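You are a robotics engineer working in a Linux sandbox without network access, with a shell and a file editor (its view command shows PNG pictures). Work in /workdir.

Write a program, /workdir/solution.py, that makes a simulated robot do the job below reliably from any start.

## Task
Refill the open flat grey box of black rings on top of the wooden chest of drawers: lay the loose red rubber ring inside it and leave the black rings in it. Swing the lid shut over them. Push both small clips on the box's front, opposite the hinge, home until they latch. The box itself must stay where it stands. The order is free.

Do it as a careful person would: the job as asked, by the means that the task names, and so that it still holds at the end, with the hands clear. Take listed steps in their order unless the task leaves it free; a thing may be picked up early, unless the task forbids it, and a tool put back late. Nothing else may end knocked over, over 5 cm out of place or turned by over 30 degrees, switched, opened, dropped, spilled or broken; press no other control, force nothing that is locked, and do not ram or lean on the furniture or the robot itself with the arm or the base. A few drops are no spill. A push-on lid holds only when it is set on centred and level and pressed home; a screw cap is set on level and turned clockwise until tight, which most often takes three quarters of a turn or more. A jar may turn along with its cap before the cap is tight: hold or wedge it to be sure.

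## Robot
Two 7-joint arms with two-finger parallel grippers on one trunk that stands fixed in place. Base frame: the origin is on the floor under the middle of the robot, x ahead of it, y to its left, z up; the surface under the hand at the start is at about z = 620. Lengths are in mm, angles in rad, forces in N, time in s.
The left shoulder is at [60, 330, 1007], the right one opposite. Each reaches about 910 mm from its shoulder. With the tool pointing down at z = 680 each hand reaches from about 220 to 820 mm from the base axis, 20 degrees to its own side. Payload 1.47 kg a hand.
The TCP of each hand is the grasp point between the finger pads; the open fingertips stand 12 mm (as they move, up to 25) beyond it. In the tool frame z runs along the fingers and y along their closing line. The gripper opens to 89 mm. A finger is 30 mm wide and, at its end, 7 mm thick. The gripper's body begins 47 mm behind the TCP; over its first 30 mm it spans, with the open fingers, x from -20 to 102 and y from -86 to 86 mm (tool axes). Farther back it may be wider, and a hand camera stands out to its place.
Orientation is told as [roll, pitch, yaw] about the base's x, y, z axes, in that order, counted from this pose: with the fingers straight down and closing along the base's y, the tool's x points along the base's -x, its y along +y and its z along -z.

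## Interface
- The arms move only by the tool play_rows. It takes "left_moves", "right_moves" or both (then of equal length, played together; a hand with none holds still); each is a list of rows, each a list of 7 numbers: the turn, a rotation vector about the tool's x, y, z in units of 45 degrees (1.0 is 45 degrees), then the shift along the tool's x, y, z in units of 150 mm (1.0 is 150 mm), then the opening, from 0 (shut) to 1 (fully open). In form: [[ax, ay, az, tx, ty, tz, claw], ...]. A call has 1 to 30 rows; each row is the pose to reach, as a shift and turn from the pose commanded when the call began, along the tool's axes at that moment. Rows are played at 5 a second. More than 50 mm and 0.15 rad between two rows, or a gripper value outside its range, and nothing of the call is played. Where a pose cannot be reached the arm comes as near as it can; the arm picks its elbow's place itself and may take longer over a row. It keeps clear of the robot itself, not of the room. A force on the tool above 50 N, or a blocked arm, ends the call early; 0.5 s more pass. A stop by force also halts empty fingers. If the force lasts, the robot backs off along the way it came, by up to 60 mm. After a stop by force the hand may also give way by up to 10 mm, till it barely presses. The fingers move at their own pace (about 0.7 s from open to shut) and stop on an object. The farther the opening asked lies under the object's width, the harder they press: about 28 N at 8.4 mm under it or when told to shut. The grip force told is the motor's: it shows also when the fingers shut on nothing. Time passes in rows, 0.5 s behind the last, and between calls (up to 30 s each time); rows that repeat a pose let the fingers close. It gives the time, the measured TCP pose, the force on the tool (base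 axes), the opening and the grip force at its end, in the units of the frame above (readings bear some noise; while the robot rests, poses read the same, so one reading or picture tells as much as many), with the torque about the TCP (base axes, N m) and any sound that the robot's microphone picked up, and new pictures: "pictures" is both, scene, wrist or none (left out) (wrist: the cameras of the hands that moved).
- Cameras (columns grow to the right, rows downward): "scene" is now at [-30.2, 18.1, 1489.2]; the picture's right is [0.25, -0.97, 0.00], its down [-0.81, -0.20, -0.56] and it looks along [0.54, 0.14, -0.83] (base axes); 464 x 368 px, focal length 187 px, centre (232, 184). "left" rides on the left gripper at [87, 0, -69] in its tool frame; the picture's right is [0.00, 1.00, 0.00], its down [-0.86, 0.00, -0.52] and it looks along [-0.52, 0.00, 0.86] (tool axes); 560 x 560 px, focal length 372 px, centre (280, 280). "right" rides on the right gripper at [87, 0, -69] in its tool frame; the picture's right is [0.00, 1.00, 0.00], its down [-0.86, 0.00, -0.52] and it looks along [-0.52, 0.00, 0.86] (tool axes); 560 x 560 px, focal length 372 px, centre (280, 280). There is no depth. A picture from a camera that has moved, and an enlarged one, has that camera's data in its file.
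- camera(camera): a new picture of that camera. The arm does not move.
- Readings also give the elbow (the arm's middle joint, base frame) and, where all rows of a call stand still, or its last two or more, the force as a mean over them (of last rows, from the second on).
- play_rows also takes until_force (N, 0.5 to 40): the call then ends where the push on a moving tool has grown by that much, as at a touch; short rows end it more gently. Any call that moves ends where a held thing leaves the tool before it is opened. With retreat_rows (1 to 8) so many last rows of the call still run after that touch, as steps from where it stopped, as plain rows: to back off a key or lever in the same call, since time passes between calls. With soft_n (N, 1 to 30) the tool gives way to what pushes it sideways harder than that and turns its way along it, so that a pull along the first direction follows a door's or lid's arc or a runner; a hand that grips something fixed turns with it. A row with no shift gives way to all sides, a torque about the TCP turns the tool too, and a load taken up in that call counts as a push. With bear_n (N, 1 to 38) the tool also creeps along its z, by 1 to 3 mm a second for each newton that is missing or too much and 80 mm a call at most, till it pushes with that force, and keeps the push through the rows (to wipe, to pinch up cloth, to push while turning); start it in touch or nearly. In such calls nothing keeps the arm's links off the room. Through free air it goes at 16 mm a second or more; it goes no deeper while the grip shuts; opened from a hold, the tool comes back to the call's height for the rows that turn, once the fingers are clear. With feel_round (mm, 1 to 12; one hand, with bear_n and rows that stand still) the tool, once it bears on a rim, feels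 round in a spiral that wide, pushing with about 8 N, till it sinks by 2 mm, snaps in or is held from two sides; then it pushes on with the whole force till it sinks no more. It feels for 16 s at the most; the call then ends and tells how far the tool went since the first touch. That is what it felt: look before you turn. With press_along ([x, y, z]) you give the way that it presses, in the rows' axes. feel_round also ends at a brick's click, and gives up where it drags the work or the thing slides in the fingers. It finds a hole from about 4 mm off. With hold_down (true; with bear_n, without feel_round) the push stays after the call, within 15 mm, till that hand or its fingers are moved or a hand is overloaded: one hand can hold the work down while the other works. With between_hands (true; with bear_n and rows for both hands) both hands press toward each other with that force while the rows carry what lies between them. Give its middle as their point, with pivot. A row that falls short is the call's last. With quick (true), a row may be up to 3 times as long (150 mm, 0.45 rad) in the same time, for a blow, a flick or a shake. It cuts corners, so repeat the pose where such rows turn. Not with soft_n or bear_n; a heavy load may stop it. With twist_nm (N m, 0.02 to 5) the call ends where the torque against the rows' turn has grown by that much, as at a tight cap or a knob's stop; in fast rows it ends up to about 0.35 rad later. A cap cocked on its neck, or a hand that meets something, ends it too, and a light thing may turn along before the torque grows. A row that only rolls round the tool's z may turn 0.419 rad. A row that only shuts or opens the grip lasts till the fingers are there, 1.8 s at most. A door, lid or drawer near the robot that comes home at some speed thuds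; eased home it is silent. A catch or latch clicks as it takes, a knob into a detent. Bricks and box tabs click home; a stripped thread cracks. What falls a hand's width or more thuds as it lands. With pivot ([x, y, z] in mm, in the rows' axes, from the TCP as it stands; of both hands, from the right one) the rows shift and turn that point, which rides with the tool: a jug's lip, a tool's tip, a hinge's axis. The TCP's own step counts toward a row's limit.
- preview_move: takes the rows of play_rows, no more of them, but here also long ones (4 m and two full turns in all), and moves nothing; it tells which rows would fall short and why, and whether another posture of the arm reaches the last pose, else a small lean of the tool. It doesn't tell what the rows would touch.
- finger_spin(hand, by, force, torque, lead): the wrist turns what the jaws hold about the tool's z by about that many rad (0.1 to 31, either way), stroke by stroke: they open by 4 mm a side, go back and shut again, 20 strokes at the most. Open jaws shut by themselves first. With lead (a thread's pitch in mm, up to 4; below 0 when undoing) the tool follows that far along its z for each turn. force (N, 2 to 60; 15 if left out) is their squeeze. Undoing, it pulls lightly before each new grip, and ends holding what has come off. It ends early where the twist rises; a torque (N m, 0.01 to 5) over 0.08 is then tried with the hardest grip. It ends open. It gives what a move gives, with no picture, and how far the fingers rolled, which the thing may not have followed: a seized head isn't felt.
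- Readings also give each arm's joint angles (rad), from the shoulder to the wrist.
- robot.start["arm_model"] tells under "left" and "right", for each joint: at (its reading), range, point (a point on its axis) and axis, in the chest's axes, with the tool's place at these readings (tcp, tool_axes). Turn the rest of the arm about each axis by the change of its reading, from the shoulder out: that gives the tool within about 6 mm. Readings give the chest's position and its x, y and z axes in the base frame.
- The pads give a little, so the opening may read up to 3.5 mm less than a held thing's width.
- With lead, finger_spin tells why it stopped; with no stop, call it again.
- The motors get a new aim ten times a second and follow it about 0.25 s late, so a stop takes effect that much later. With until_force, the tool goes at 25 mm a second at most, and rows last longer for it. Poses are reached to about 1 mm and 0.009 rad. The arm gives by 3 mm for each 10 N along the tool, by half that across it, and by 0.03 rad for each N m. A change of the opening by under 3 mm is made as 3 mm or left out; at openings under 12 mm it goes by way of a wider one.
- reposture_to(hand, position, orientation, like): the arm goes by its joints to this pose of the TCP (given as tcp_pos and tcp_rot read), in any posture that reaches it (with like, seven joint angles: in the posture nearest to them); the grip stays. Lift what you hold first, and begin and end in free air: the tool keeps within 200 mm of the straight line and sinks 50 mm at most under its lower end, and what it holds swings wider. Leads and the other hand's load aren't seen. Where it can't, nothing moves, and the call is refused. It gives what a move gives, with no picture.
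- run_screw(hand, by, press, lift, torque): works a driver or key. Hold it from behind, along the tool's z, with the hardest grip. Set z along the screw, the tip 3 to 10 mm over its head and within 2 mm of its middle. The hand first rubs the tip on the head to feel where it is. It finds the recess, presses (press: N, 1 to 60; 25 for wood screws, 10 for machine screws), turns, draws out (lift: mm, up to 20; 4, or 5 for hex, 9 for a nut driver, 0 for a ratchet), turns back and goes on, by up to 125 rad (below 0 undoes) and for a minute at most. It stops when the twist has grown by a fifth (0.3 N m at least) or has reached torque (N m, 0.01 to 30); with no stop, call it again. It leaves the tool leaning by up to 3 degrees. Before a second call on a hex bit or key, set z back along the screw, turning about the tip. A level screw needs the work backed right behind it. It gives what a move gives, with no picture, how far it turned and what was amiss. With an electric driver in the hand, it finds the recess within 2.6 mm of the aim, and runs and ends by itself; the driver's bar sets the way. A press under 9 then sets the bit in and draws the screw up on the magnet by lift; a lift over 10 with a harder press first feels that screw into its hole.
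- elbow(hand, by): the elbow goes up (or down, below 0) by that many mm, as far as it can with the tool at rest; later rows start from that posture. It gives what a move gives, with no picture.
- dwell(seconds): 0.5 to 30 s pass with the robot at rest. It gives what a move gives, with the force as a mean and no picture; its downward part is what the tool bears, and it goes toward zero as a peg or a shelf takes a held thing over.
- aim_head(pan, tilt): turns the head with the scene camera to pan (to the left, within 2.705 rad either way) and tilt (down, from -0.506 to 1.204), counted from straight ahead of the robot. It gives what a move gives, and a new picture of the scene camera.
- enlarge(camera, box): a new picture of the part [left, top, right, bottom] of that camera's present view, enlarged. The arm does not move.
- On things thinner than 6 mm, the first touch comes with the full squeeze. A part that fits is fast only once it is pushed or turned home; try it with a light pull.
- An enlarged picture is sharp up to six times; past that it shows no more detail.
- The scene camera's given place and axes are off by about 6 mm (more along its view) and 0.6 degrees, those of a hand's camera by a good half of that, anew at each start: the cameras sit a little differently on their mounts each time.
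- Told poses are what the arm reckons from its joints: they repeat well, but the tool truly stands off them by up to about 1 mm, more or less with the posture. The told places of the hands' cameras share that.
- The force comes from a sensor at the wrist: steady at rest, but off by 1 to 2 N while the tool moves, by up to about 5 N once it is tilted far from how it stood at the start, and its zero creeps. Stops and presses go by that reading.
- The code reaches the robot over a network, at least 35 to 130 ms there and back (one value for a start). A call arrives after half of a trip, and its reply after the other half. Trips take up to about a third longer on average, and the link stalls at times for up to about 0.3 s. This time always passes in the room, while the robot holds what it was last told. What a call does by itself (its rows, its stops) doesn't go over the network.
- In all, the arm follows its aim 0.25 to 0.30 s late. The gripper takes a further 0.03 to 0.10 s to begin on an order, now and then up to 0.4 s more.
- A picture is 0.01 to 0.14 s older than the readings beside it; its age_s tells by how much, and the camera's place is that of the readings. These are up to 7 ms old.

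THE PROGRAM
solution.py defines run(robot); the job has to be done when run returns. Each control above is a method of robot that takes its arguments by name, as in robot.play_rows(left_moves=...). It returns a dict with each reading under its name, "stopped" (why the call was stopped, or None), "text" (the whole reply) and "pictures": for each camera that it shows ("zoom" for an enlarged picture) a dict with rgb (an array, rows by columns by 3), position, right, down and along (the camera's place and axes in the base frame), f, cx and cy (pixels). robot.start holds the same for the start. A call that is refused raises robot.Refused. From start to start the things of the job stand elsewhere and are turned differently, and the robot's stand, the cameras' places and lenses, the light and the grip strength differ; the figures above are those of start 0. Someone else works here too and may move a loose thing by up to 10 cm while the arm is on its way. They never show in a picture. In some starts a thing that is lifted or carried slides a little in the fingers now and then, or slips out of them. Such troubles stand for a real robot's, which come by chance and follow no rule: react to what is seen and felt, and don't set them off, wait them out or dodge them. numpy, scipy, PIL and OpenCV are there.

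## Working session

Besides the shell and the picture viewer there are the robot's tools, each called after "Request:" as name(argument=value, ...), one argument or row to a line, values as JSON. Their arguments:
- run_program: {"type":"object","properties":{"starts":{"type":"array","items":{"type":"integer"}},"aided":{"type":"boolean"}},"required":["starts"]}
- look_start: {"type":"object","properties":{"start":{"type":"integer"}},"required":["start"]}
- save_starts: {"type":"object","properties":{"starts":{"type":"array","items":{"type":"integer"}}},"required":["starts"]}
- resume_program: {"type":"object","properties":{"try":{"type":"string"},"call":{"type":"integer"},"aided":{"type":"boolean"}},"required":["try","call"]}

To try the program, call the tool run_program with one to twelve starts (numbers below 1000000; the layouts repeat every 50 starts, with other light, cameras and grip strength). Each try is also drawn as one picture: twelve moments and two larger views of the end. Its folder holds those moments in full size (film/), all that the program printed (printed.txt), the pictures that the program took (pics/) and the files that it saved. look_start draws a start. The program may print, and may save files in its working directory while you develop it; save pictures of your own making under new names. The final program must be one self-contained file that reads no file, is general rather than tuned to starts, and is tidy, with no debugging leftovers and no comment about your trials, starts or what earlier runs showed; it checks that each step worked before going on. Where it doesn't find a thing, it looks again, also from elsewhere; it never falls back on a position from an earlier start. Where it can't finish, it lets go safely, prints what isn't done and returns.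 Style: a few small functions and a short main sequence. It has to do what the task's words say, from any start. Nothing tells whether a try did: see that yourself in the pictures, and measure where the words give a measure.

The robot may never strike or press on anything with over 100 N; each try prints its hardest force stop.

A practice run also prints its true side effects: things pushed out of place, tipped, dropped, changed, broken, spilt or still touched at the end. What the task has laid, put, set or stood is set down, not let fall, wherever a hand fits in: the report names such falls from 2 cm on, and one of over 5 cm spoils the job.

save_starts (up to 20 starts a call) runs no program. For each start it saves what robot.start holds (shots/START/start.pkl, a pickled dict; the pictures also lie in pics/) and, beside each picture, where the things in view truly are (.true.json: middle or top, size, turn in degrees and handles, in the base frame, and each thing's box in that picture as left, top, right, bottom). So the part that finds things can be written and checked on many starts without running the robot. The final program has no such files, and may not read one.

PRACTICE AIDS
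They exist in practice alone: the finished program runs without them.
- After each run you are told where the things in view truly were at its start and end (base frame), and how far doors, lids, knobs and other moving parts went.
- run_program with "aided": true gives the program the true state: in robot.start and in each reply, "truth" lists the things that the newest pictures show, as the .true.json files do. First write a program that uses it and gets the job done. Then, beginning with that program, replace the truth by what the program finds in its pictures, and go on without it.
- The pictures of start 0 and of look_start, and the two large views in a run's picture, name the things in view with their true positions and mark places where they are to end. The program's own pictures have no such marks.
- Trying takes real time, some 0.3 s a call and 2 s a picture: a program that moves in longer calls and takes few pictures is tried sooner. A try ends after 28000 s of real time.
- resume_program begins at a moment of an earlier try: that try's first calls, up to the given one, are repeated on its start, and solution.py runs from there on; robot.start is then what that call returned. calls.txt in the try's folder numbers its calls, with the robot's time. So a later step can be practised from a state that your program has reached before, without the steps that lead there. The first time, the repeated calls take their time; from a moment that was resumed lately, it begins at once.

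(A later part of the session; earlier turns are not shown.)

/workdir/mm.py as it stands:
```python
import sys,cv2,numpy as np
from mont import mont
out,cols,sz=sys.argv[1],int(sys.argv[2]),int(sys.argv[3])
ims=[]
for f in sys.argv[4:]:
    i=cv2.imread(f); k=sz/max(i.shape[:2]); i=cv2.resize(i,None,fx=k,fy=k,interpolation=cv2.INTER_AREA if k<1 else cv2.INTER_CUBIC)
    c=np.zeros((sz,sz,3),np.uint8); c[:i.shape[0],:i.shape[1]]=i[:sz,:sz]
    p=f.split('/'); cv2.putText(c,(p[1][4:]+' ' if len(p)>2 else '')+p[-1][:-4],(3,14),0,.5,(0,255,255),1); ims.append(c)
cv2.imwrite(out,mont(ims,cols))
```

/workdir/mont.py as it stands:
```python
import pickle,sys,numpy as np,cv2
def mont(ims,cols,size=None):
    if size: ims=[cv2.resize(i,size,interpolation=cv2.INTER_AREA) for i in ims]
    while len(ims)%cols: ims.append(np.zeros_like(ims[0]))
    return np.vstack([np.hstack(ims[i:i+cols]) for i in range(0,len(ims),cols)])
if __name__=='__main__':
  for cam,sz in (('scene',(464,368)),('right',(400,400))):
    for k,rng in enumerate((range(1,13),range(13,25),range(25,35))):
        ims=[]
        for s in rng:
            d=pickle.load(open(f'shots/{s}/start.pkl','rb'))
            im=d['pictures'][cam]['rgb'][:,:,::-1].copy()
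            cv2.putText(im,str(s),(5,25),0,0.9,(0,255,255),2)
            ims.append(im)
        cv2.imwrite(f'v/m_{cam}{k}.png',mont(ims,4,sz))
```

Request:
run_program(
  starts=[11,0,2],
  aided=true,
)

```text
start 11: the program ran to its end; ended at 175 s after 85 calls; force stops 0; side effects: none; picture: runs/012_start11/film.png
truly, at the start (base frame, mm): silicone seal middle [354.0, 47.0, 623.0], turned -122.0 degrees; seal box middle [619.0, 0.0, 640.0], turned -120.0 degrees; seal box lid middle [821.0, -116.0, 803.0], turned to 110.0 degrees (shut 0.0, open 110.0); seal box left clip middle [499.0, 139.0, 664.0], turned to 30.0 degrees (shut 0.0, open 80.0); seal box right clip middle [439.0, 35.0, 664.0], turned to 30.0 degrees (shut 0.0, open 80.0); cap middle [419.0, -270.0, 749.0], turned 140.0 degrees
truly, at the end (base frame, mm): silicone seal middle [606.0, -28.0, 626.0], turned 115.0 degrees; seal box middle [621.0, 2.0, 640.0], turned -120.0 degrees; seal box lid middle [621.0, 2.0, 681.0], turned to -0.0 degrees (shut 0.0, open 110.0); seal box left clip middle [512.0, 134.0, 668.0], turned to 0.0 degrees (shut 0.0, open 80.0); seal box right clip middle [452.0, 30.0, 668.0], turned to 0.0 degrees (shut 0.0, open 80.0); cap middle [359.0, -400.0, 749.0], turned 90.0 degrees; cap middle [419.0, -270.0, 749.0], turned 140.0 degrees; sample bottle middle [359.0, -400.0, 688.0], turned 90.0 degrees; reagent bottle middle [419.0, -270.0, 688.0], turned 140.0 degrees; ear defenders middle [419.0, 300.0, 661.0], turned 160.0 degrees
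truly, parts that move: seal box lid turns from 0 (shut) to 110 (open) degrees: 110 at the start, -0 to 110 on the way, -0 at the end; seal box left clip turns from 0 (shut) to 80 (open) degrees: 30 at the start, -0 to 30.1 on the way, 0 at the end; seal box right clip turns from 0 (shut) to 80 (open) degrees: 30 at the start, -0 to 30 on the way, 0 at the end; top sheet stock chest drawer slides from 0 (shut) to 613 (open) mm: 0 at the start, 0 to 0 on the way, 0 at the end; second sheet stock chest drawer slides from 0 (shut) to 613 (open) mm: 0 at the start, 0 to 0 on the way, 0 at the end; third sheet stock chest drawer slides from 0 (shut) to 613 (open) mm: 0 at the start, 0 to 0 on the way, 0 at the end; counting scale pan slides from -3 (shut) to 14 (open) mm: 0 at the start, 0 to 0 on the way, 0 at the end; battery charger switch turns from 0 (shut) to 90 (open) degrees: 0 at the start, 0 to 0 on the way, 0 at the end
ip<latch<run                 tip [465. 161. 120.] F [-0.1  0.   0.1] w 0.0/22.7 q [ 0.2  0.3  0.2  2.4 -0.1  0.5  1.5] 
 151.6 l play<push_clip<latch<run                 tip [467. 159.  52.] F [-0.1 -0.1  0. ] w 0.0/22.7 q [ 0.2  0.5  0.1  2.3 -0.2  0.3  1.6] 
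 154.2 l play<push_clip<latch<run                 tip [493. 143.  51.] F [-2.2  1.   1.2] w 0.0/23.0 q [ 0.2  0.6  0.1  2.2 -0.2  0.4  1.6] stopped in row 10 (left hand): the force on the tool changed by as much as was asked; the commanded pose now l
 155.2 l play<shift<push_clip<latch               tip [494. 143.  51.] F [-4.3  2.1  1.5] w 0.0/22.5 q [ 0.2  0.6  0.1  2.2 -0.2  0.4  1.6] 
 156.2 l play<shift<push_clip<latch               tip [494. 143.  51.] F [-6.4  3.5  3.1] w 0.0/22.5 q [ 0.2  0.6  0.1  2.2 -0.2  0.4  1.6] 
 157.2 l play<shift<push_clip<latch               tip [495. 143.  51.] F [-9.2  5.   5.4] w 0.0/22.7 q [ 0.2  0.6  0.1  2.2 -0.2  0.4  1.6] 
 158.2 l play<shift<push_clip<latch               tip [497. 141.  51.] F [-8.6  4.9  5.1] w 0.0/22.4 q [ 0.3  0.6  0.1  2.2 -0.2  0.4  1.6] 
 159.2 l play<shift<push_clip<latch               tip [497. 141.  50.] F [-10.2   5.1   5.5] w 0.0/22.5 q [ 0.3  0.6  0.1  2.2 -0.2  0.4  1.6]  heard: click
  push True -11.4 -176.9
 160.6 l play<shift<push_clip<latch               tip [472. 156.  50.] F [ 0.1 -0.1 -0.1] w 0.0/22.7 q [ 0.2  0.5  0.1  2.3 -0.2  0.3  1.6] 
 162.4 l play<shift<rise<push_clip                tip [471. 156. 220.] F [-0.1 -0.1  0.1] w 0.0/23.0 q [ 0.2  0.1  0.2  2.3 -0.   0.8  1.5] 
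 163.6 r play<shift<latch<run                     tip [635.  64.  74.] F [-7.3 -5.3 16.3] w 0.0/21.9 q [ 0.6  0.9  0.   1.7 -0.1  0.   0.1] 
 165.6 r play<shift<rise<latch                    tip [636.  64. 298.] F [-0.3  0.   0. ] w 0.0/22.4 q [ 0.5  0.4  0.1  1.7 -0.1  0.5  0.1] 
 167.2 l play<travel<latch<run                    tip [453. 271. 311.] F [ 0.  -0.2  0.2] w 0.0/22.9 q [ 0.1 -0.2  0.1  2.3  0.   1.   1.2] 
 168.8 r play<travel<look_down<search             tip [585. -20. 310.] F [-0.2  0.  -0.1] w 88.8/0.1 q [ 0.4  0.2  0.1  2.  -0.   0.5  0. ] 
  cam [2.2 3.8 0.8] 0.71
  spot [600.   5.] -30 0.77
  fit [622.    1.7] -30.0 0.131 dark 0.0
  clip 60.0 -1.0
 172.4 r play<travel<park<run                     tip [ 360. -401.  449.] F [-0.1  0.   0.1] w 88.8/0.1 q [ 0.  -0.6 -0.2  2.2 -0.1  1.5  0.1] 
 174.8 l play<travel<park<run                     tip [360. 400. 449.] F [-0.2 -0.2  0.2] w 0.0/23.2 q [ 0.1 -0.6 -0.2  2.2 -0.1  1.5  0.1]

start 0: the program ran to its end; ended at 188 s after 94 calls; force stops 0; side effects: none; picture: runs/012_start0/film.png
truly, at the start (base frame, mm): silicone seal middle [292.0, -11.0, 623.0], turned 85.0 degrees; seal box middle [682.0, 183.0, 640.0], turned -114.0 degrees; seal box lid middle [876.0, 96.0, 812.0], turned to 102.1 degrees (shut 0.0, open 110.0); seal box left clip middle [548.0, 308.0, 664.0], turned to 30.0 degrees (shut 0.0, open 80.0); seal box right clip middle [499.0, 199.0, 664.0], turned to 30.0 degrees (shut 0.0, open 80.0); cap middle [388.0, -220.0, 749.0], turned 140.0 degrees
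truly, at the end (base frame, mm): silicone seal middle [684.0, 153.0, 626.0], turned 73.0 degrees; seal box middle [694.0, 182.0, 640.0], turned -115.0 degrees; seal box lid middle [694.0, 182.0, 681.0], turned to -0.0 degrees (shut 0.0, open 110.0); seal box left clip middle [575.0, 305.0, 668.0], turned to 0.0 degrees (shut 0.0, open 80.0); seal box right clip middle [524.0, 196.0, 668.0], turned to 0.0 degrees (shut 0.0, open 80.0); cap middle [328.0, -350.0, 749.0], turned 90.0 degrees; cap middle [388.0, -220.0, 749.0], turned 140.0 degrees; sample bottle middle [328.0, -350.0, 688.0], turned 90.0 degrees; ear defenders middle [388.0, 350.0, 661.0], turned 160.0 degrees
truly, parts that move: seal box lid turns from 0 (shut) to 110 (open) degrees: 102.1 at the start, -0 to 102.1 on the way, -0 at the end; seal box left clip turns from 0 (shut) to 80 (open) degrees: 30 at the start, 0 to 30.1 on the way, 0 at the end; seal box right clip turns from 0 (shut) to 80 (open) degrees: 30 at the start, -0 to 30 on the way, 0 at the end; top sheet stock chest drawer slides from 0 (shut) to 613 (open) mm: 0 at the start, 0 to 0 on the way, 0 at the end; second sheet stock chest drawer slides from 0 (shut) to 613 (open) mm: 0 at the start, 0 to 0 on the way, 0 at the end; third sheet stock chest drawer slides from 0 (shut) to 613 (open) mm: 0 at the start, 0 to 0 on the way, 0 at the end; counting scale pan slides from -3 (shut) to 14 (open) mm: 0 at the start, 0 to 0 on the way, 0 at the end; bearing packer lid turns from 0 (shut) to 100 (open) degrees: -0 at the start, -0 to -0 on the way, -0 at the end
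             tip [550. 309.  52.] F [-2.5  0.6  1.1] w 0.0/23.0 q [-0.   0.6  0.1  2.1 -0.1  0.4  1.3] stopped in row 11 (left hand): the force on the tool changed by as much as was asked; the commanded pose now l
 164.5 l play<shift<push_clip<latch               tip [550. 309.  52.] F [-4.4  1.   1.8] w 0.0/22.4 q [-0.   0.6  0.1  2.1 -0.1  0.4  1.3] 
 165.5 l play<shift<push_clip<latch               tip [550. 309.  52.] F [-7.2  2.4  3.9] w 0.0/22.1 q [-0.   0.6  0.1  2.1 -0.1  0.4  1.3] 
 166.6 l play<shift<push_clip<latch               tip [551. 309.  52.] F [-11.1   2.7   5.9] w 0.0/22.7 q [-0.   0.6  0.1  2.1 -0.1  0.4  1.3] 
 167.6 l play<shift<push_clip<latch               tip [551. 309.  52.] F [-12.4   3.4   5.5] w 0.0/22.7 q [-0.   0.6  0.   2.1 -0.1  0.4  1.3] 
 168.7 l play<shift<push_clip<latch               tip [554. 309.  52.] F [-10.7   4.8   4.9] w 0.0/22.4 q [-0.   0.6  0.   2.1 -0.1  0.4  1.3] 
 169.7 l play<shift<push_clip<latch               tip [555. 309.  52.] F [-12.7   5.9   6.1] w 0.0/22.6 q [-0.   0.6  0.   2.1 -0.1  0.4  1.3] 
 170.8 l play<shift<push_clip<latch               tip [557. 308.  52.] F [-12.1   5.3   6.2] w 0.0/22.3 q [-0.   0.6  0.   2.1 -0.1  0.5  1.3]  heard: click
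  push True -13.2 -173.9
 172.2 l play<shift<push_clip<latch               tip [531. 318.  51.] F [ 0.1 -0.5 -0.1] w 0.0/22.4 q [-0.   0.5  0.   2.2 -0.1  0.4  1.2] 
 174.1 l play<shift<rise<push_clip                tip [531. 318. 220.] F [ 0.  -0.4 -0.7] w 0.0/22.2 q [-0.   0.1  0.1  2.2 -0.   0.8  1.2] 
 175.3 r play<shift<latch<run                     tip [645. 196.  72.] F [-3.2 -3.1 16.8] w 0.0/22.2 q [ 0.7  1.2  0.   1.2 -0.   0.3  0. ] 
 177.3 r play<shift<rise<latch                    tip [644. 196. 294.] F [-0.1  0.6  0.3] w 0.0/22.4 q [ 0.7  0.8  0.   1.2 -0.   0.7  0. ] 
 179.8 l play<travel<latch<run                    tip [496. 430. 310.] F [ 0.2 -0.2 -0.6] w 0.0/22.7 q [-0.2 -0.1 -0.1  2.1 -0.   1.1  0.9] 
 181.4 r play<travel<look_down<search             tip [659. 155. 309.] F [-0.1  0.5  0.1] w 88.9/0.2 q [ 0.7  0.8  0.   1.1 -0.   0.8 -0. ] 
  cam [-3.6  1.9  0.9] 0.79
  spot [680. 195.] -24 0.81
  fit [695.5 182.1] -24.84 0.117 dark 0.0
  clip 60.0 -1.0
 185.8 r play<travel<park<run                     tip [ 359. -399.  451.] F [ 0.5  0.2 -0.1] w 88.9/0.0 q [ 0.2 -0.6 -0.3  2.2 -0.2  1.5  0.2] 
 188.2 l play<travel<park<run                     tip [360. 401. 450.] F [ 0.3 -0.9 -0.3] w 0.0/22.5 q [-0.1 -0.6 -0.1  2.2 -0.1  1.5  0.1]

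start 2: the program ran to its end; ended at 209 s after 101 calls; force stops 0; side effects: none; picture: runs/012_start2/film.png
truly, at the start (base frame, mm): silicone seal middle [278.0, -317.0, 623.0], turned 92.0 degrees; seal box middle [666.0, -25.0, 640.0], turned -125.0 degrees; seal box lid middle [850.0, -153.0, 807.0], turned to 106.4 degrees (shut 0.0, open 110.0); seal box left clip middle [558.0, 123.0, 664.0], turned to 30.0 degrees (shut 0.0, open 80.0); seal box right clip middle [490.0, 25.0, 664.0], turned to 30.0 degrees (shut 0.0, open 80.0); cap middle [379.0, -270.0, 749.0], turned 140.0 degrees
truly, at the end (base frame, mm): seal box middle [668.0, -23.0, 640.0], turned -125.0 degrees; seal box lid middle [668.0, -23.0, 681.0], turned to -0.0 degrees (shut 0.0, open 110.0); seal box left clip middle [572.0, 118.0, 668.0], turned to 0.0 degrees (shut 0.0, open 80.0); seal box right clip middle [503.0, 20.0, 668.0], turned to 0.0 degrees (shut 0.0, open 80.0); cap middle [319.0, -400.0, 749.0], turned 90.0 degrees; cap middle [380.0, -269.0, 749.0], turned 140.0 degrees; sample bottle middle [319.0, -400.0, 688.0], turned 90.0 degrees; reagent bottle middle [380.0, -269.0, 688.0], turned 140.0 degrees; ear defenders middle [379.0, 300.0, 661.0], turned 160.0 degrees
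truly, parts that move: seal box lid turns from 0 (shut) to 110 (open) degrees: 106.4 at the start, -0 to 106.4 on the way, -0 at the end; seal box left clip turns from 0 (shut) to 80 (open) degrees: 30 at the start, -0 to 30.1 on the way, 0 at the end; seal box right clip turns from 0 (shut) to 80 (open) degrees: 30 at the start, -0 to 30.1 on the way, 0 at the end; top sheet stock chest drawer slides from 0 (shut) to 613 (open) mm: 0 at the start, 0 to 0 on the way, 0 at the end; second sheet stock chest drawer slides from 0 (shut) to 613 (open) mm: 0 at the start, 0 to 0 on the way, 0 at the end; third sheet stock chest drawer slides from 0 (shut) to 613 (open) mm: 0 at the start, 0 to 0 on the way, 0 at the end; counting scale pan slides from -3 (shut) to 14 (open) mm: 0 at the start, 0 to 0 on the way, 0 at the end
h_clip<latch<run                 tip [526. 147. 120.] F [ 0.4 -0.2 -0.3] w 0.0/18.6 q [ 0.2  0.4  0.2  2.1 -0.1  0.6  1.4] 
 184.6 l play<push_clip<latch<run                 tip [530. 145.  51.] F [ 0.3 -0.4  0. ] w 0.0/19.3 q [ 0.2  0.6  0.1  2.1 -0.2  0.5  1.5] 
 187.2 l play<push_clip<latch<run                 tip [553. 127.  51.] F [ 0.   0.2 -0.7] w 0.0/18.8 q [ 0.3  0.7  0.1  2.  -0.2  0.5  1.5] stopped in row 10 (left hand): the force on the tool changed by as much as was asked; the commanded pose now l
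 188.2 l play<shift<push_clip<latch               tip [553. 127.  51.] F [-3.2  1.9  0.9] w 0.0/18.9 q [ 0.3  0.7  0.1  2.  -0.2  0.5  1.5] 
 189.2 l play<shift<push_clip<latch               tip [554. 127.  51.] F [-6.8  3.7  3. ] w 0.0/18.9 q [ 0.3  0.7  0.1  2.  -0.2  0.5  1.5] 
 190.3 l play<shift<push_clip<latch               tip [554. 126.  51.] F [-9.2  4.2  4.7] w 0.0/18.3 q [ 0.3  0.7  0.1  2.  -0.2  0.5  1.5] 
 191.3 l play<shift<push_clip<latch               tip [555. 126.  51.] F [-10.8   5.3   7.4] w 0.0/18.7 q [ 0.3  0.7  0.1  1.9 -0.2  0.5  1.5] 
 192.3 l play<shift<push_clip<latch               tip [557. 125.  51.] F [-11.1   5.6   5.7] w 0.0/18.8 q [ 0.3  0.7  0.1  1.9 -0.2  0.5  1.5]  heard: click
  push True -12.3 -177.4
 193.7 l play<shift<push_clip<latch               tip [533. 141.  51.] F [-0.1 -0.3 -0.6] w 0.0/19.1 q [ 0.2  0.6  0.1  2.1 -0.2  0.5  1.5] 
 195.5 l play<shift<rise<push_clip                tip [532. 142. 221.] F [ 0.1 -0.4 -0.3] w 0.0/18.6 q [ 0.2  0.3  0.2  2.  -0.1  0.8  1.4] 
 196.7 r play<shift<latch<run                     tip [689.  36.  73.] F [-6.3 -5.2 18.4] w 0.0/21.6 q [ 0.5  1.   0.   1.6 -0.2  0.1  0.1] 
 198.8 r play<shift<rise<latch                    tip [689.  35. 298.] F [-0.1 -1.5  0.8] w 0.0/22.8 q [ 0.4  0.6  0.1  1.6 -0.1  0.5  0.1] 
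 201.2 l play<travel<latch<run                    tip [524. 257. 308.] F [ 0.1 -0.5 -0.1] w 0.0/18.5 q [0.1 0.  0.1 2.1 0.  1.1 1.1] 
 202.8 r play<travel<look_down<search             tip [631. -44. 309.] F [-0.2 -1.1  0.6] w 88.8/0.1 q [ 0.4  0.3  0.1  1.9 -0.1  0.6  0. ] 
  cam [-0.7 -2.6 -4. ] 0.78
  spot [650. -20.] -35 0.75
  fit [669.6 -23.9] -35.03 0.12 dark 0.0
  clip 60.0 -1.0
 206.3 r play<travel<park<run                     tip [ 359. -400.  448.] F [0.1 0.1 0.1] w 88.8/0.0 q [-0.  -0.6 -0.1  2.2 -0.1  1.5  0.1] 
 208.7 l play<travel<park<run                     tip [359. 400. 450.] F [ 0.2 -0.2 -0.4] w 0.0/18.0 q [ 0.  -0.6 -0.2  2.2 -0.1  1.5  0.1]
```

```bash
cd /workdir && cut -c1-210 runs/012_start2/printed.txt | head -120
```

```text
   0.0 l __init__<run<<module><_run_code          tip [358. 160. 520.] F [0. 0. 0.] w 88.8/0.1 q [ 1.1 -0.4 -0.4  1.9 -0.2  1.7 -2.4] 
   0.0 r __init__<run<<module><_run_code          tip [ 349. -178.  535.] F [0. 0. 0.] w 88.8/0.0 q [ 1.2 -0.5 -0.4  1.8 -0.2  1.8 -2.4] 
  ring [ 281.5 -309.5] 1.0
  ring [ 878.5 -381.5] 0.33
  ring [ 281.5 -306.5] 0.72
  ring [ 281.5 -309.5] 1.0
  ring [ 878.5 -381.5] 0.33
  ring [ 281.5 -306.5] 0.72
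   7.1 l play<travel<park<run                     tip [360. 392. 452.] F [0.1 0.  0.3] w 88.8/0.1 q [ 0.1 -0.6 -0.2  2.2 -0.1  1.5  0. ] 
   8.1 l play<travel<park<run                     tip [360. 401. 450.] F [-0.2 -0.1  0. ] w 88.8/0.0 q [ 0.  -0.6 -0.2  2.2 -0.1  1.5  0.1] 
  spot [650. -15.] -34 0.8
  14.0 r play<travel<look_down<search             tip [614. -35. 309.] F [-0.2 -1.   0.7] w 88.8/0.1 q [ 0.9  0.3 -0.5  1.9  0.2  0.5 -0.1] 
  cam [-0.2 -2.4 -3.9] 0.78
  spot [650. -15.] -34 0.77
  fit [667.2 -26.3] -34.84 0.136 dark 0.101
  ring [ 449.5 -450.5] 0.15
  free [  2. -30.] 60.0
  17.9 r play<travel<look_down<search             tip [ 295. -349.  310.] F [ 0.  -0.7  0.3] w 88.8/0.1 q [ 0.5 -0.9 -0.8  2.6 -0.2  1.4 -1.9] 
  cam [ 0.1 -4.1 -3.9] 0.63
  ring [ 281.5 -317. ] 1.0
  heading 106 clearance -6
  19.7 r play<travel<pick_up<refill               tip [ 282. -317.  311.] F [0.1 0.1 0. ] w 69.9/0.1 q [ 0.5 -1.  -0.3  2.8 -0.3  1.3 -1.5] 
  21.1 r play<pick_up<refill<run                  tip [ 281. -317.  220.] F [-0.1  0.2  0. ] w 69.9/0.0 q [ 0.4 -0.9 -0.4  3.  -0.4  1.  -1.5] 
  ring [ 281.5 -317. ] 1.0
  29.6 r play<pick_up<refill<run                  tip [ 282. -317.   45.] F [ 0.  -0.3  0.2] w 69.9/0.1 q [ 1.6 -0.6 -2.   2.9 -1.7  0.5 -0.7] 
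  ring [ 280. -317.] 1.0
  32.7 r play<pick_up<refill<run                  tip [ 279. -316.   10.] F [ 0.  -0.3  0. ] w 69.9/0.2 q [ 1.8 -0.8 -2.2  2.8 -1.9  0.6 -0.5] stopped in row 12 (right hand): the force on the tool changed by as
  33.9 r play<pick_up<refill<run                  tip [ 279. -317.   13.] F [0.1 0.  0. ] w 62.8/0.2 q [ 1.8 -0.8 -2.2  2.8 -1.9  0.6 -0.6] 
  35.1 r play<pick_up<refill<run                  tip [ 279. -316.   14.] F [ 0.  -0.1  0.2] w 56.1/0.1 q [ 1.8 -0.8 -2.2  2.8 -1.9  0.6 -0.6] 
  36.3 r play<pick_up<refill<run                  tip [ 279. -317.   16.] F [ 0.  -0.1  0. ] w 48.1/0.0 q [ 1.7 -0.8 -2.2  2.8 -1.8  0.6 -0.6] 
  37.8 r play<pick_up<refill<run                  tip [ 279. -317.   17.] F [ 0.  -0.1  0. ] w 35.9/0.0 q [ 1.7 -0.7 -2.2  2.8 -1.8  0.6 -0.6] 
  39.2 r play<pick_up<refill<run                  tip [ 278. -316.   17.] F [ 0.  -0.2  0. ] w 22.1/0.0 q [ 1.7 -0.7 -2.2  2.8 -1.8  0.6 -0.6] 
  41.6 r play<shift<rise<look_down                tip [ 277. -317.  309.] F [ 0.2 -0.2 -0.1] w 22.1/0.0 q [ 0.9 -1.2 -0.6  2.8 -0.5  1.5 -1.2] 
  45.2 r play<travel<look_down<search             tip [631. -44. 310.] F [-0.2 -1.3  0.8] w 88.8/0.1 q [ 1.1  0.4 -0.7  1.9  0.4  0.6 -0.3] 
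  cam [-0.3 -2.1 -4.2] 0.78
  spot [650. -15.] -35 0.76
  fit [667.4 -26.6] -34.79 0.138 dark 0.101
  ring [ 377.5 -291.5] 0.18
  free [  2. -32.] 60.0
  49.1 r play<travel<look_down<search             tip [ 293. -356.  309.] F [ 0.2 -0.8  0.4] w 88.8/0.0 q [ 0.7 -1.  -0.9  2.6 -0.3  1.4 -1.7] 
  cam [ 0.5 -4.  -3.9] 0.63
  ring [ 281.5 -317. ] 1.0
  heading 152 clearance 9
  51.7 r play<travel<pick_up<refill               tip [ 282. -317.  310.] F [ 0.1 -0.1  0.1] w 69.9/0.1 q [ 0.9 -1.1 -0.6  2.8 -0.5  1.5 -2. ] 
  53.2 r play<pick_up<refill<run                  tip [ 281. -317.  221.] F [ 0.3 -0.2  0.4] w 69.9/0.1 q [ 0.8 -1.1 -0.8  3.  -0.7  1.2 -2. ] 
  ring [ 281.5 -315.5] 1.0
  61.3 r play<pick_up<refill<run                  tip [ 283. -316.   44.] F [ 0.4 -0.1  0.3] w 69.9/0.0 q [ 1.9 -0.4 -2.3  2.9 -1.6  0.3 -1.4] 
  ring [ 281.5 -315.5] 1.0
  65.1 r play<pick_up<refill<run                  tip [ 281. -315.   -5.] F [ 0.2  0.1 -0.1] w 71.2/0.0 q [ 2.  -0.7 -2.4  2.8 -2.   0.5 -1.2] stopped in row 15 (right hand): the force on the tool changed by as
  66.9 r play<pick_up<refill<run                  tip [ 281. -316.   -3.] F [ 0.3 -0.1  0.4] w 63.2/0.0 q [ 2.  -0.7 -2.4  2.8 -2.   0.5 -1.2] 
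  68.1 r play<pick_up<refill<run                  tip [ 281. -315.   -0.] F [ 0.3 -0.2  0.1] w 56.5/0.0 q [ 2.  -0.7 -2.4  2.8 -1.9  0.5 -1.2] 
  69.5 r play<pick_up<refill<run                  tip [ 281. -315.   -0.] F [ 0.3 -0.2  0.2] w 48.3/0.0 q [ 2.  -0.7 -2.4  2.8 -1.9  0.5 -1.2] 
  70.7 r play<pick_up<refill<run                  tip [ 281. -315.    2.] F [ 0.3 -0.2  0.3] w 34.9/1.8 q [ 2.  -0.7 -2.4  2.8 -1.9  0.5 -1.2] 
  72.3 r play<pick_up<refill<run                  tip [ 280. -315.    3.] F [ 0.3 -0.1  0.2] w 25.6/9.5 q [ 2.  -0.7 -2.4  2.8 -1.9  0.5 -1.2] 
  74.0 r play<shift<pick_up<refill                tip [ 280. -316.   32.] F [ 0.1 -0.1  0.2] w 25.6/9.8 q [ 1.9 -0.5 -2.3  2.9 -1.7  0.4 -1.4] 
  75.9 r play<shift<pick_up<refill                tip [ 281. -316.  168.] F [ 0.1 -0.1  0.2] w 25.6/9.3 q [ 0.8 -0.9 -1.   3.  -0.9  1.  -2. ] 
  80.7 r play<travel<lay_in<refill                tip [652. -54. 166.] F [0.2 0.  0. ] w 25.6/9.0 q [ 1.   1.  -0.9  1.3  0.8  1.2 -0.4] 
  spot [665. -25.] -35 0.46
  fit [667.1 -26. ] -34.64 0.096 dark 0.116
  83.0 r play<lay_in<refill<run                   tip [650. -55.  54.] F [0.5 0.1 0.3] w 25.6/9.3 q [ 1.   1.2 -0.8  1.3  0.9  1.  -0.4] 
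  86.1 r play<shift<set_down<lay_in               tip [650. -54.   5.] F [0.2 0.1 0.4] w 25.6/9.5 q [ 0.9  1.3 -0.8  1.2  0.9  1.  -0.4] stopped in row 13 (right hand): the force on the tool changed by as much 
  87.1 r play<shift<set_down<lay_in               tip [651. -54.   6.] F [0.2 0.  0.3] w 25.6/10.3 q [ 0.9  1.3 -0.8  1.2  0.9  1.  -0.4] 
  88.9 r play<shift<grip<set_down                 tip [651. -54.   7.] F [0.3 0.1 0.2] w 58.0/0.1 q [ 0.9  1.3 -0.8  1.2  0.9  1.  -0.4] 
  90.7 r play<shift<set_down<lay_in               tip [651. -54.  47.] F [0.3 0.3 0.3] w 58.0/0.0 q [ 0.9  1.2 -0.8  1.3  0.9  1.  -0.4] 
  92.9 r play<shift<rise<look_down                tip [651. -54. 310.] F [0.3 0.  0.2] w 58.0/0.2 q [ 1.   0.9 -1.   1.1  0.7  1.5 -0.3] 
  94.5 r play<travel<look_down<search             tip [631. -45. 309.] F [ 0.  -0.9  1.2] w 88.8/0.1 q [ 1.4  0.6 -1.1  1.8  0.8  0.7 -0.5] 
  cam [-0.4 -2.6 -4.2] 0.77
  spot [665. -25.] -35 0.75
  fit [667.3 -26.9] -34.82 0.138 dark 0.1
  ring [652. -56.] 1.0
 101.2 r play<travel<swing_lid<shut_lid           tip [ 549. -335.  406.] F [0.3 0.  0.1] w 88.8/0.0 q [ 1.2  0.8 -1.8  1.7  0.8  1.6  2. ] 
  cam [ 1.8 -3.2 -3.9] 0.63
  lid 104.0 0.41
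 104.3 r reposture<swing_lid<shut_lid<run         tip [ 563. -318.  421.] F [ 0.  -3.6  1.1] w 88.8/0.1 q [-0.5 -0.2  0.1  2.4  1.5  1.1  1.2] 
 106.4 r play<swing_lid<shut_lid<run              tip [ 767. -292.  314.] F [ 0.  -3.7  1.1] w 88.8/0.1 q [-0.3  0.6  0.2  1.7  1.6  0.8  1.1] 
 110.4 r play<swing_lid<shut_lid<run              tip [ 818. -237.  285.] F [-0.4 -4.   1.1] w 88.8/0.1 q [-0.2  0.7  0.2  1.5  1.6  0.7  1.1] 
 117.2 r play<lead_lid<swing_lid<shut_lid         tip [ 619. -100.  253.] F [-0.8 -4.3  0.5] w 65.5/0.2 q [-0.2  0.3  0.3  2.2  2.1  0.8 -0.3] 
 121.0 r play<lead_lid<swing_lid<shut_lid         tip [542. -21.  88.] F [-0.7 -3.5  0.2] w 88.8/0.1 q [ 0.2  0.6  0.2  2.1  2.3  0.6 -1.2] 
 123.0 r play<lead_lid<swing_lid<shut_lid         tip [515. -57.  74.] F [-0.1 -3.   1.3] w 88.8/0.1 q [ 0.1  0.6  0.2  2.3  2.3  0.7 -1.3]  heard: thud
 124.5 r play<shift<swing_lid<shut_lid            tip [ 481. -115.  119.] F [ 0. -3.  1.] w 88.8/0.0 q [ 0.   0.4  0.2  2.5  2.1  0.8 -1.2] 
 126.9 r play<shift<rise<swing_lid                tip [ 481. -116.  407.] F [-0.1 -3.   1.1] w 88.8/0.1 q [-0.  -0.5  0.2  2.5  1.3  0.8 -0. ] 
 129.2 r reposture<swing_lid<shut_lid<run         tip [ 471. -133.  396.] F [ 0.1 -0.1  0.3] w 88.8/0.0 q [ 0.3 -0.1  0.1  1.9  0.   1.3 -0. ] 
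 131.6 r play<travel<look_down<search             tip [631. -45. 309.] F [ 0.1 -0.9  0.9] w 88.8/0.0 q [ 0.4  0.3  0.1  1.9 -0.1  0.6  0. ] 
  cam [-0.5 -2.7 -4. ] 0.78
  spot [650. -25.] -35 0.7
  fit [667.5 -25.7] -34.94 0.115 dark 0.0
 133.9 l play<shift<grip<run                      tip [360. 401. 450.] F [ 0.  -0.3 -0.2] w 0.0/19.0 q [ 0.  -0.6 -0.2  2.2 -0.1  1.5  0.1] 
 135.5 r play<travel<hold_box<latch               tip [617. -63. 166.] F [-0.2 -1.3  1.1] w 0.0/22.6 q [ 0.4  0.5  0.   2.1 -0.1  0.   0.1] 
 136.7 r play<hold_box<latch<run                  tip [617. -64.  91.] F [ 0.1 -1.1  1. ] w 0.0/22.7 q [ 0.4  0.7 -0.   2.1 -0.1 -0.1  0.1] 
 138.5 r play<shift<hold_box<latch                tip [617. -63.  73.] F [-0.2 -1.4  1.2] w 0.0/21.9 q [ 0.4  0.7 -0.   2.1 -0.1 -0.2  0.1] stopped in row 6 (right hand): the force on the tool changed by as muc
  lid top 73.2
 141.6 r play<shift<hold_box<latch                tip [617. -63.  73.] F [-0.9 -6.  31.2] w 0.0/21.7 q [ 0.5  0.7 -0.   2.1 -0.1 -0.2  0.1] 
 145.0 l play<travel<push_clip<latch              tip [448.  54. 220.] F [-0.1 -0.4 -0.4] w 0.0/19.0 q [ 0.2  0.2  0.4  2.2 -0.1  0.8  1.6] 
 146.4 l play<push_clip<latch<run                 tip [457.  49. 121.] F [ 0.3 -0.3 -0.1] w 0.0/19.0 q [ 0.3  0.4  0.3  2.2 -0.2  0.6  1.7] 
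 150.0 l play<push_clip<latch<run                 tip [460.  47.  51.] F [ 0.2 -0.5 -0.4] w 0.0/19.3 q [ 0.4  0.6  0.2  2.1 -0.3  0.4  1.8] 
 152.6 l play<push_clip<latch<run                 tip [484.  29.  51.] F [-0.3  0.1 -0.5] w 0.0/19.1 q [ 0.4  0.7  0.2  2.  -0.3  0.5  1.8] stopped in row 10 (left hand): the force on the tool changed by as muc
 153.7 l play<shift<push_clip<latch               tip [484.  29.  51.] F [-2.8  1.7  1.1] w 0.0/18.5 q [ 0.4  0.7  0.2  2.  -0.3  0.5  1.8] 
 154.7 l play<shift<push_clip<latch               tip [485.  29.  51.] F [-6.3  4.   3.4] w 0.0/19.1 q [ 0.4  0.7  0.2  2.  -0.3  0.5  1.8] 
 155.7 l play<shift<push_clip<latch               tip [485.  29.  51.] F [-8.7  4.8  4.6] w 0.0/19.0 q [ 0.4  0.7  0.2  2.  -0.3  0.5  1.8] 
 156.7 l play<shift<push_clip<latch               tip [487.  27.  51.] F [-8.3  5.   4.3] w 0.0/18.7 q [ 0.4  0.7  0.2  2.  -0.3  0.5  1.8] 
 157.7 l play<shift<push_clip<latch               tip [488.  27.  52.] F [-10.4   6.6   7.1] w 0.0/19.1 q [ 0.4  0.7  0.2  2.  -0.3  0.5  1.8]  heard: click
  push True -12.3 -177.3
 159.2 l play<shift<push_clip<latch               tip [464.  44.  51.] F [ 0.4 -0.8  0. ] w 0.0/18.4 q [ 0.4  0.6  0.2  2.1 -0.3  0.5  1.8] 
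 161.1 l play<shift<rise<push_clip                tip [463.  44. 220.] F [ 0.1 -0.7 -0.3] w 0.0/19.1 q [ 0.3  0.2  0.3  2.1 -0.1  0.8  1.7] 
 162.3 r play<shift<latch<run                     tip [617. -63.  73.] F [-5.9 -4.2 14.7] w 0.0/22.0 q [ 0.4  0.7 -0.   2.1 -0.1 -0.2  0.1] 
 164.3 r play<shift<rise<latch                    tip [618. -63. 303.] F [ 0.1 -1.4  0.8] w 0.0/22.4 q [ 0.3  0.2  0.1  2.1 -0.1  0.4  0. ] 
 166.8 l play<travel<latch<run                    tip [526. 258. 310.] F [ 0.1 -0.6  0. ] w 0.0/18.5 q [0.  0.  0.1 2.1 0.  1.1 1.1] 
 168.4 r play<travel<look_down<search             tip [630. -44. 309.] F [-0.1 -1.3  0.7] w 88.8/0.0 q [ 0.4  0.3  0.1  1.9 -0.1  0.5  0. ] 
  cam [-0.4 -3.  -4. ] 0.78
  spot [650. -25.] -35 0.72
  fit [668.  -25.8] -34.95 0.118 dark 0.0
  clip -60.0 -0.87
 171.0 r play<travel<hold_box<latch               tip [686.  34. 165.] F [ 0.1 -1.3  0.8] w 0.0/22.5 q [ 0.5  0.8  0.1  1.6 -0.1  0.3  0.1] 
 172.3 r play<hold_box<latch<run                  tip [686.  34.  91.] F [ 0.1 -1.1  0.7] w 0.0/22.6 q [ 0.5  0.9  0.   1.6 -0.2  0.1  0.1] 
 174.1 r play<shift<hold_box<latch                tip [687.  35.  73.] F [ 0.1 -1.2  1.1] w 0.0/21.9 q [ 0.5  1.   0.   1.6 -0.2  0.1  0.1] stopped in row 6 (right hand): the force on the tool changed by as muc
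  lid top 73.2
 177.1 r play<shift<hold_box<latch                tip [686.  35.  73.] F [-2.1 -6.7 30. ] w 0.0/21.9 q [ 0.5  1.   0.   1.6 -0.2  0.1  0.1] 
 179.6 l play<travel<push_clip<latch              tip [518. 152. 220.] F [ 0.1 -0.5 -0.2] w 0.0/18.8 q [ 0.2  0.2  0.2  2.1 -0.1  0.8  1.4] 
 181.0 l play<push_clip<latch<run                 tip [526. 147. 120.] F [ 0.4 -0.2 -0.3] w 0.0/18.6 q [ 0.2  0.4  0.2  2.1 -0.1  0.6  1.4] 
 184.6 l play<push_clip<latch<run                 tip [530. 145.  51.] F [ 0.3 -0.4  0. ] w 0.0/19.3 q [ 0.2  0.6  0.1  2.1 -0.2  0.5  1.5] 
```

View /workdir/runs/012_start2/film.png

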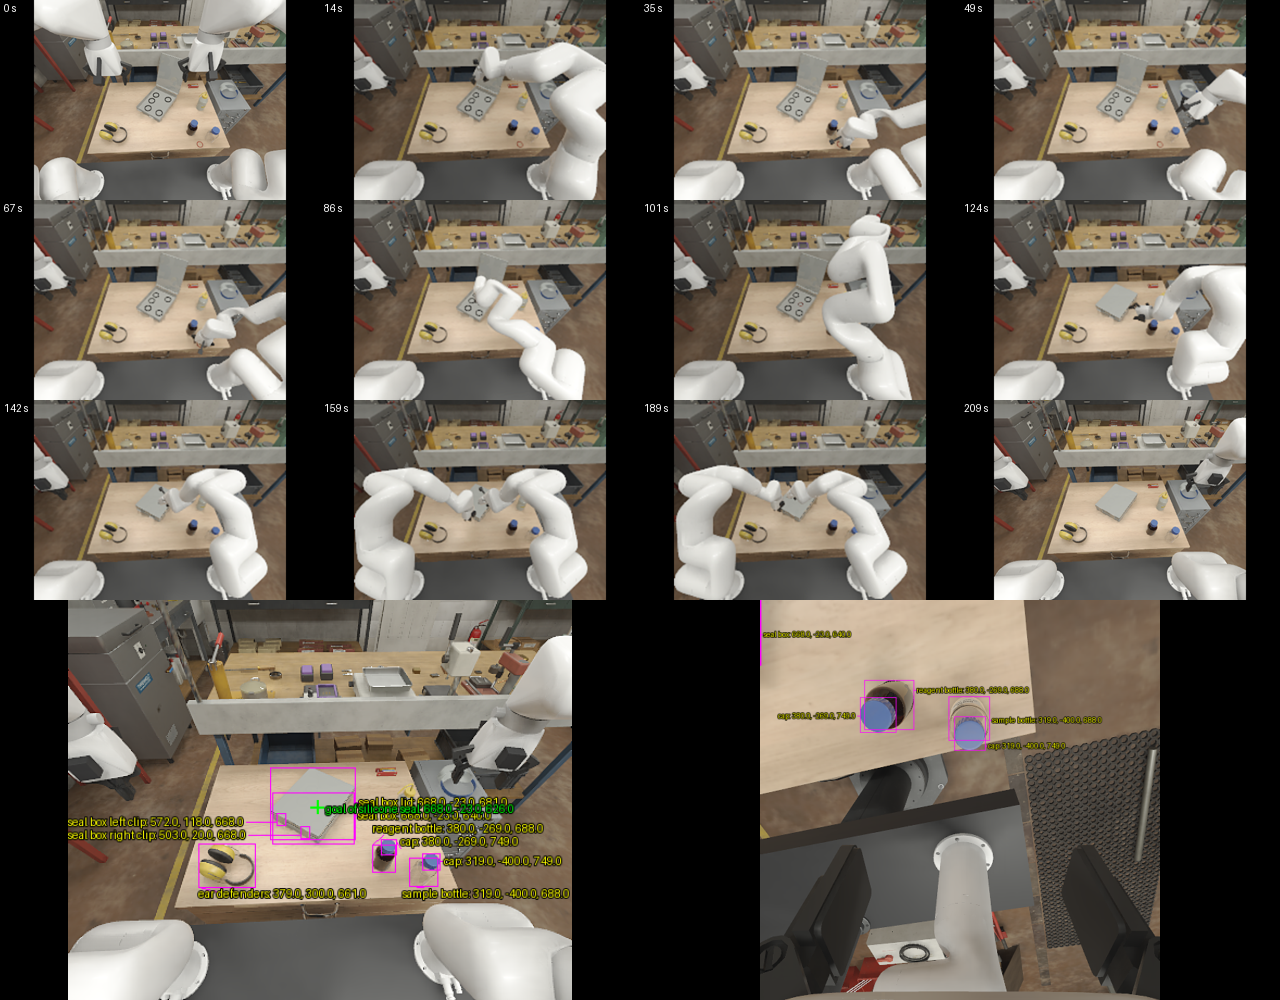

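```bash
cd /workdir && ls runs/012_start2 runs/012_start2/pics; cat runs/012_start2/calls.txt | head -30 | cut -c1-200; python3 mm.py v/a.png 4 400 runs/012_start2/obst0.png runs/012_start2/obst1.png runs/012_start0/obst0.png runs/012_start11/obst0.png $(ls runs/012_start2/pics/*_right.png | sed -n 3,10p)
```

```text
runs/012_start2:
calls.txt
film
film.png
obst0.png
obst1.png
pics
printed.txt
solution.py

runs/012_start2/pics:
000_left.json
000_left.png
000_right.json
000_right.png
000_scene.json
000_scene.png
006_right.json
006_right.png
008_right.json
008_right.png
012_right.json
012_right.png
015_right.json
015_right.png
026_right.json
026_right.png
029_right.json
029_right.png
032_right.json
032_right.png
035_right.json
035_right.png
048_right.json
048_right.png
058_right.json
058_right.png
061_right.json
061_right.png
076_right.json
076_right.png
101_right.json
101_right.png
124_right.json
124_right.png
1 7.1 s play_rows
2 8.1 s play_rows
3 14.0 s play_rows
4 14.0 s camera
5 17.9 s play_rows
6 17.9 s camera
7 19.7 s play_rows
8 21.1 s play_rows
9 21.2 s camera
10 29.6 s play_rows
11 29.7 s camera
12 32.7 s play_rows
13 33.9 s play_rows
14 35.1 s play_rows
15 36.3 s play_rows
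16 37.8 s play_rows
17 39.2 s play_rows
18 41.6 s play_rows
19 45.2 s play_rows
20 45.3 s camera
21 49.1 s play_rows
22 49.2 s camera
23 51.7 s play_rows
24 53.2 s play_rows
25 53.2 s camera
26 61.3 s play_rows
27 61.4 s camera
28 65.1 s play_rows
29 66.9 s play_rows
30 68.1 s play_rows
```

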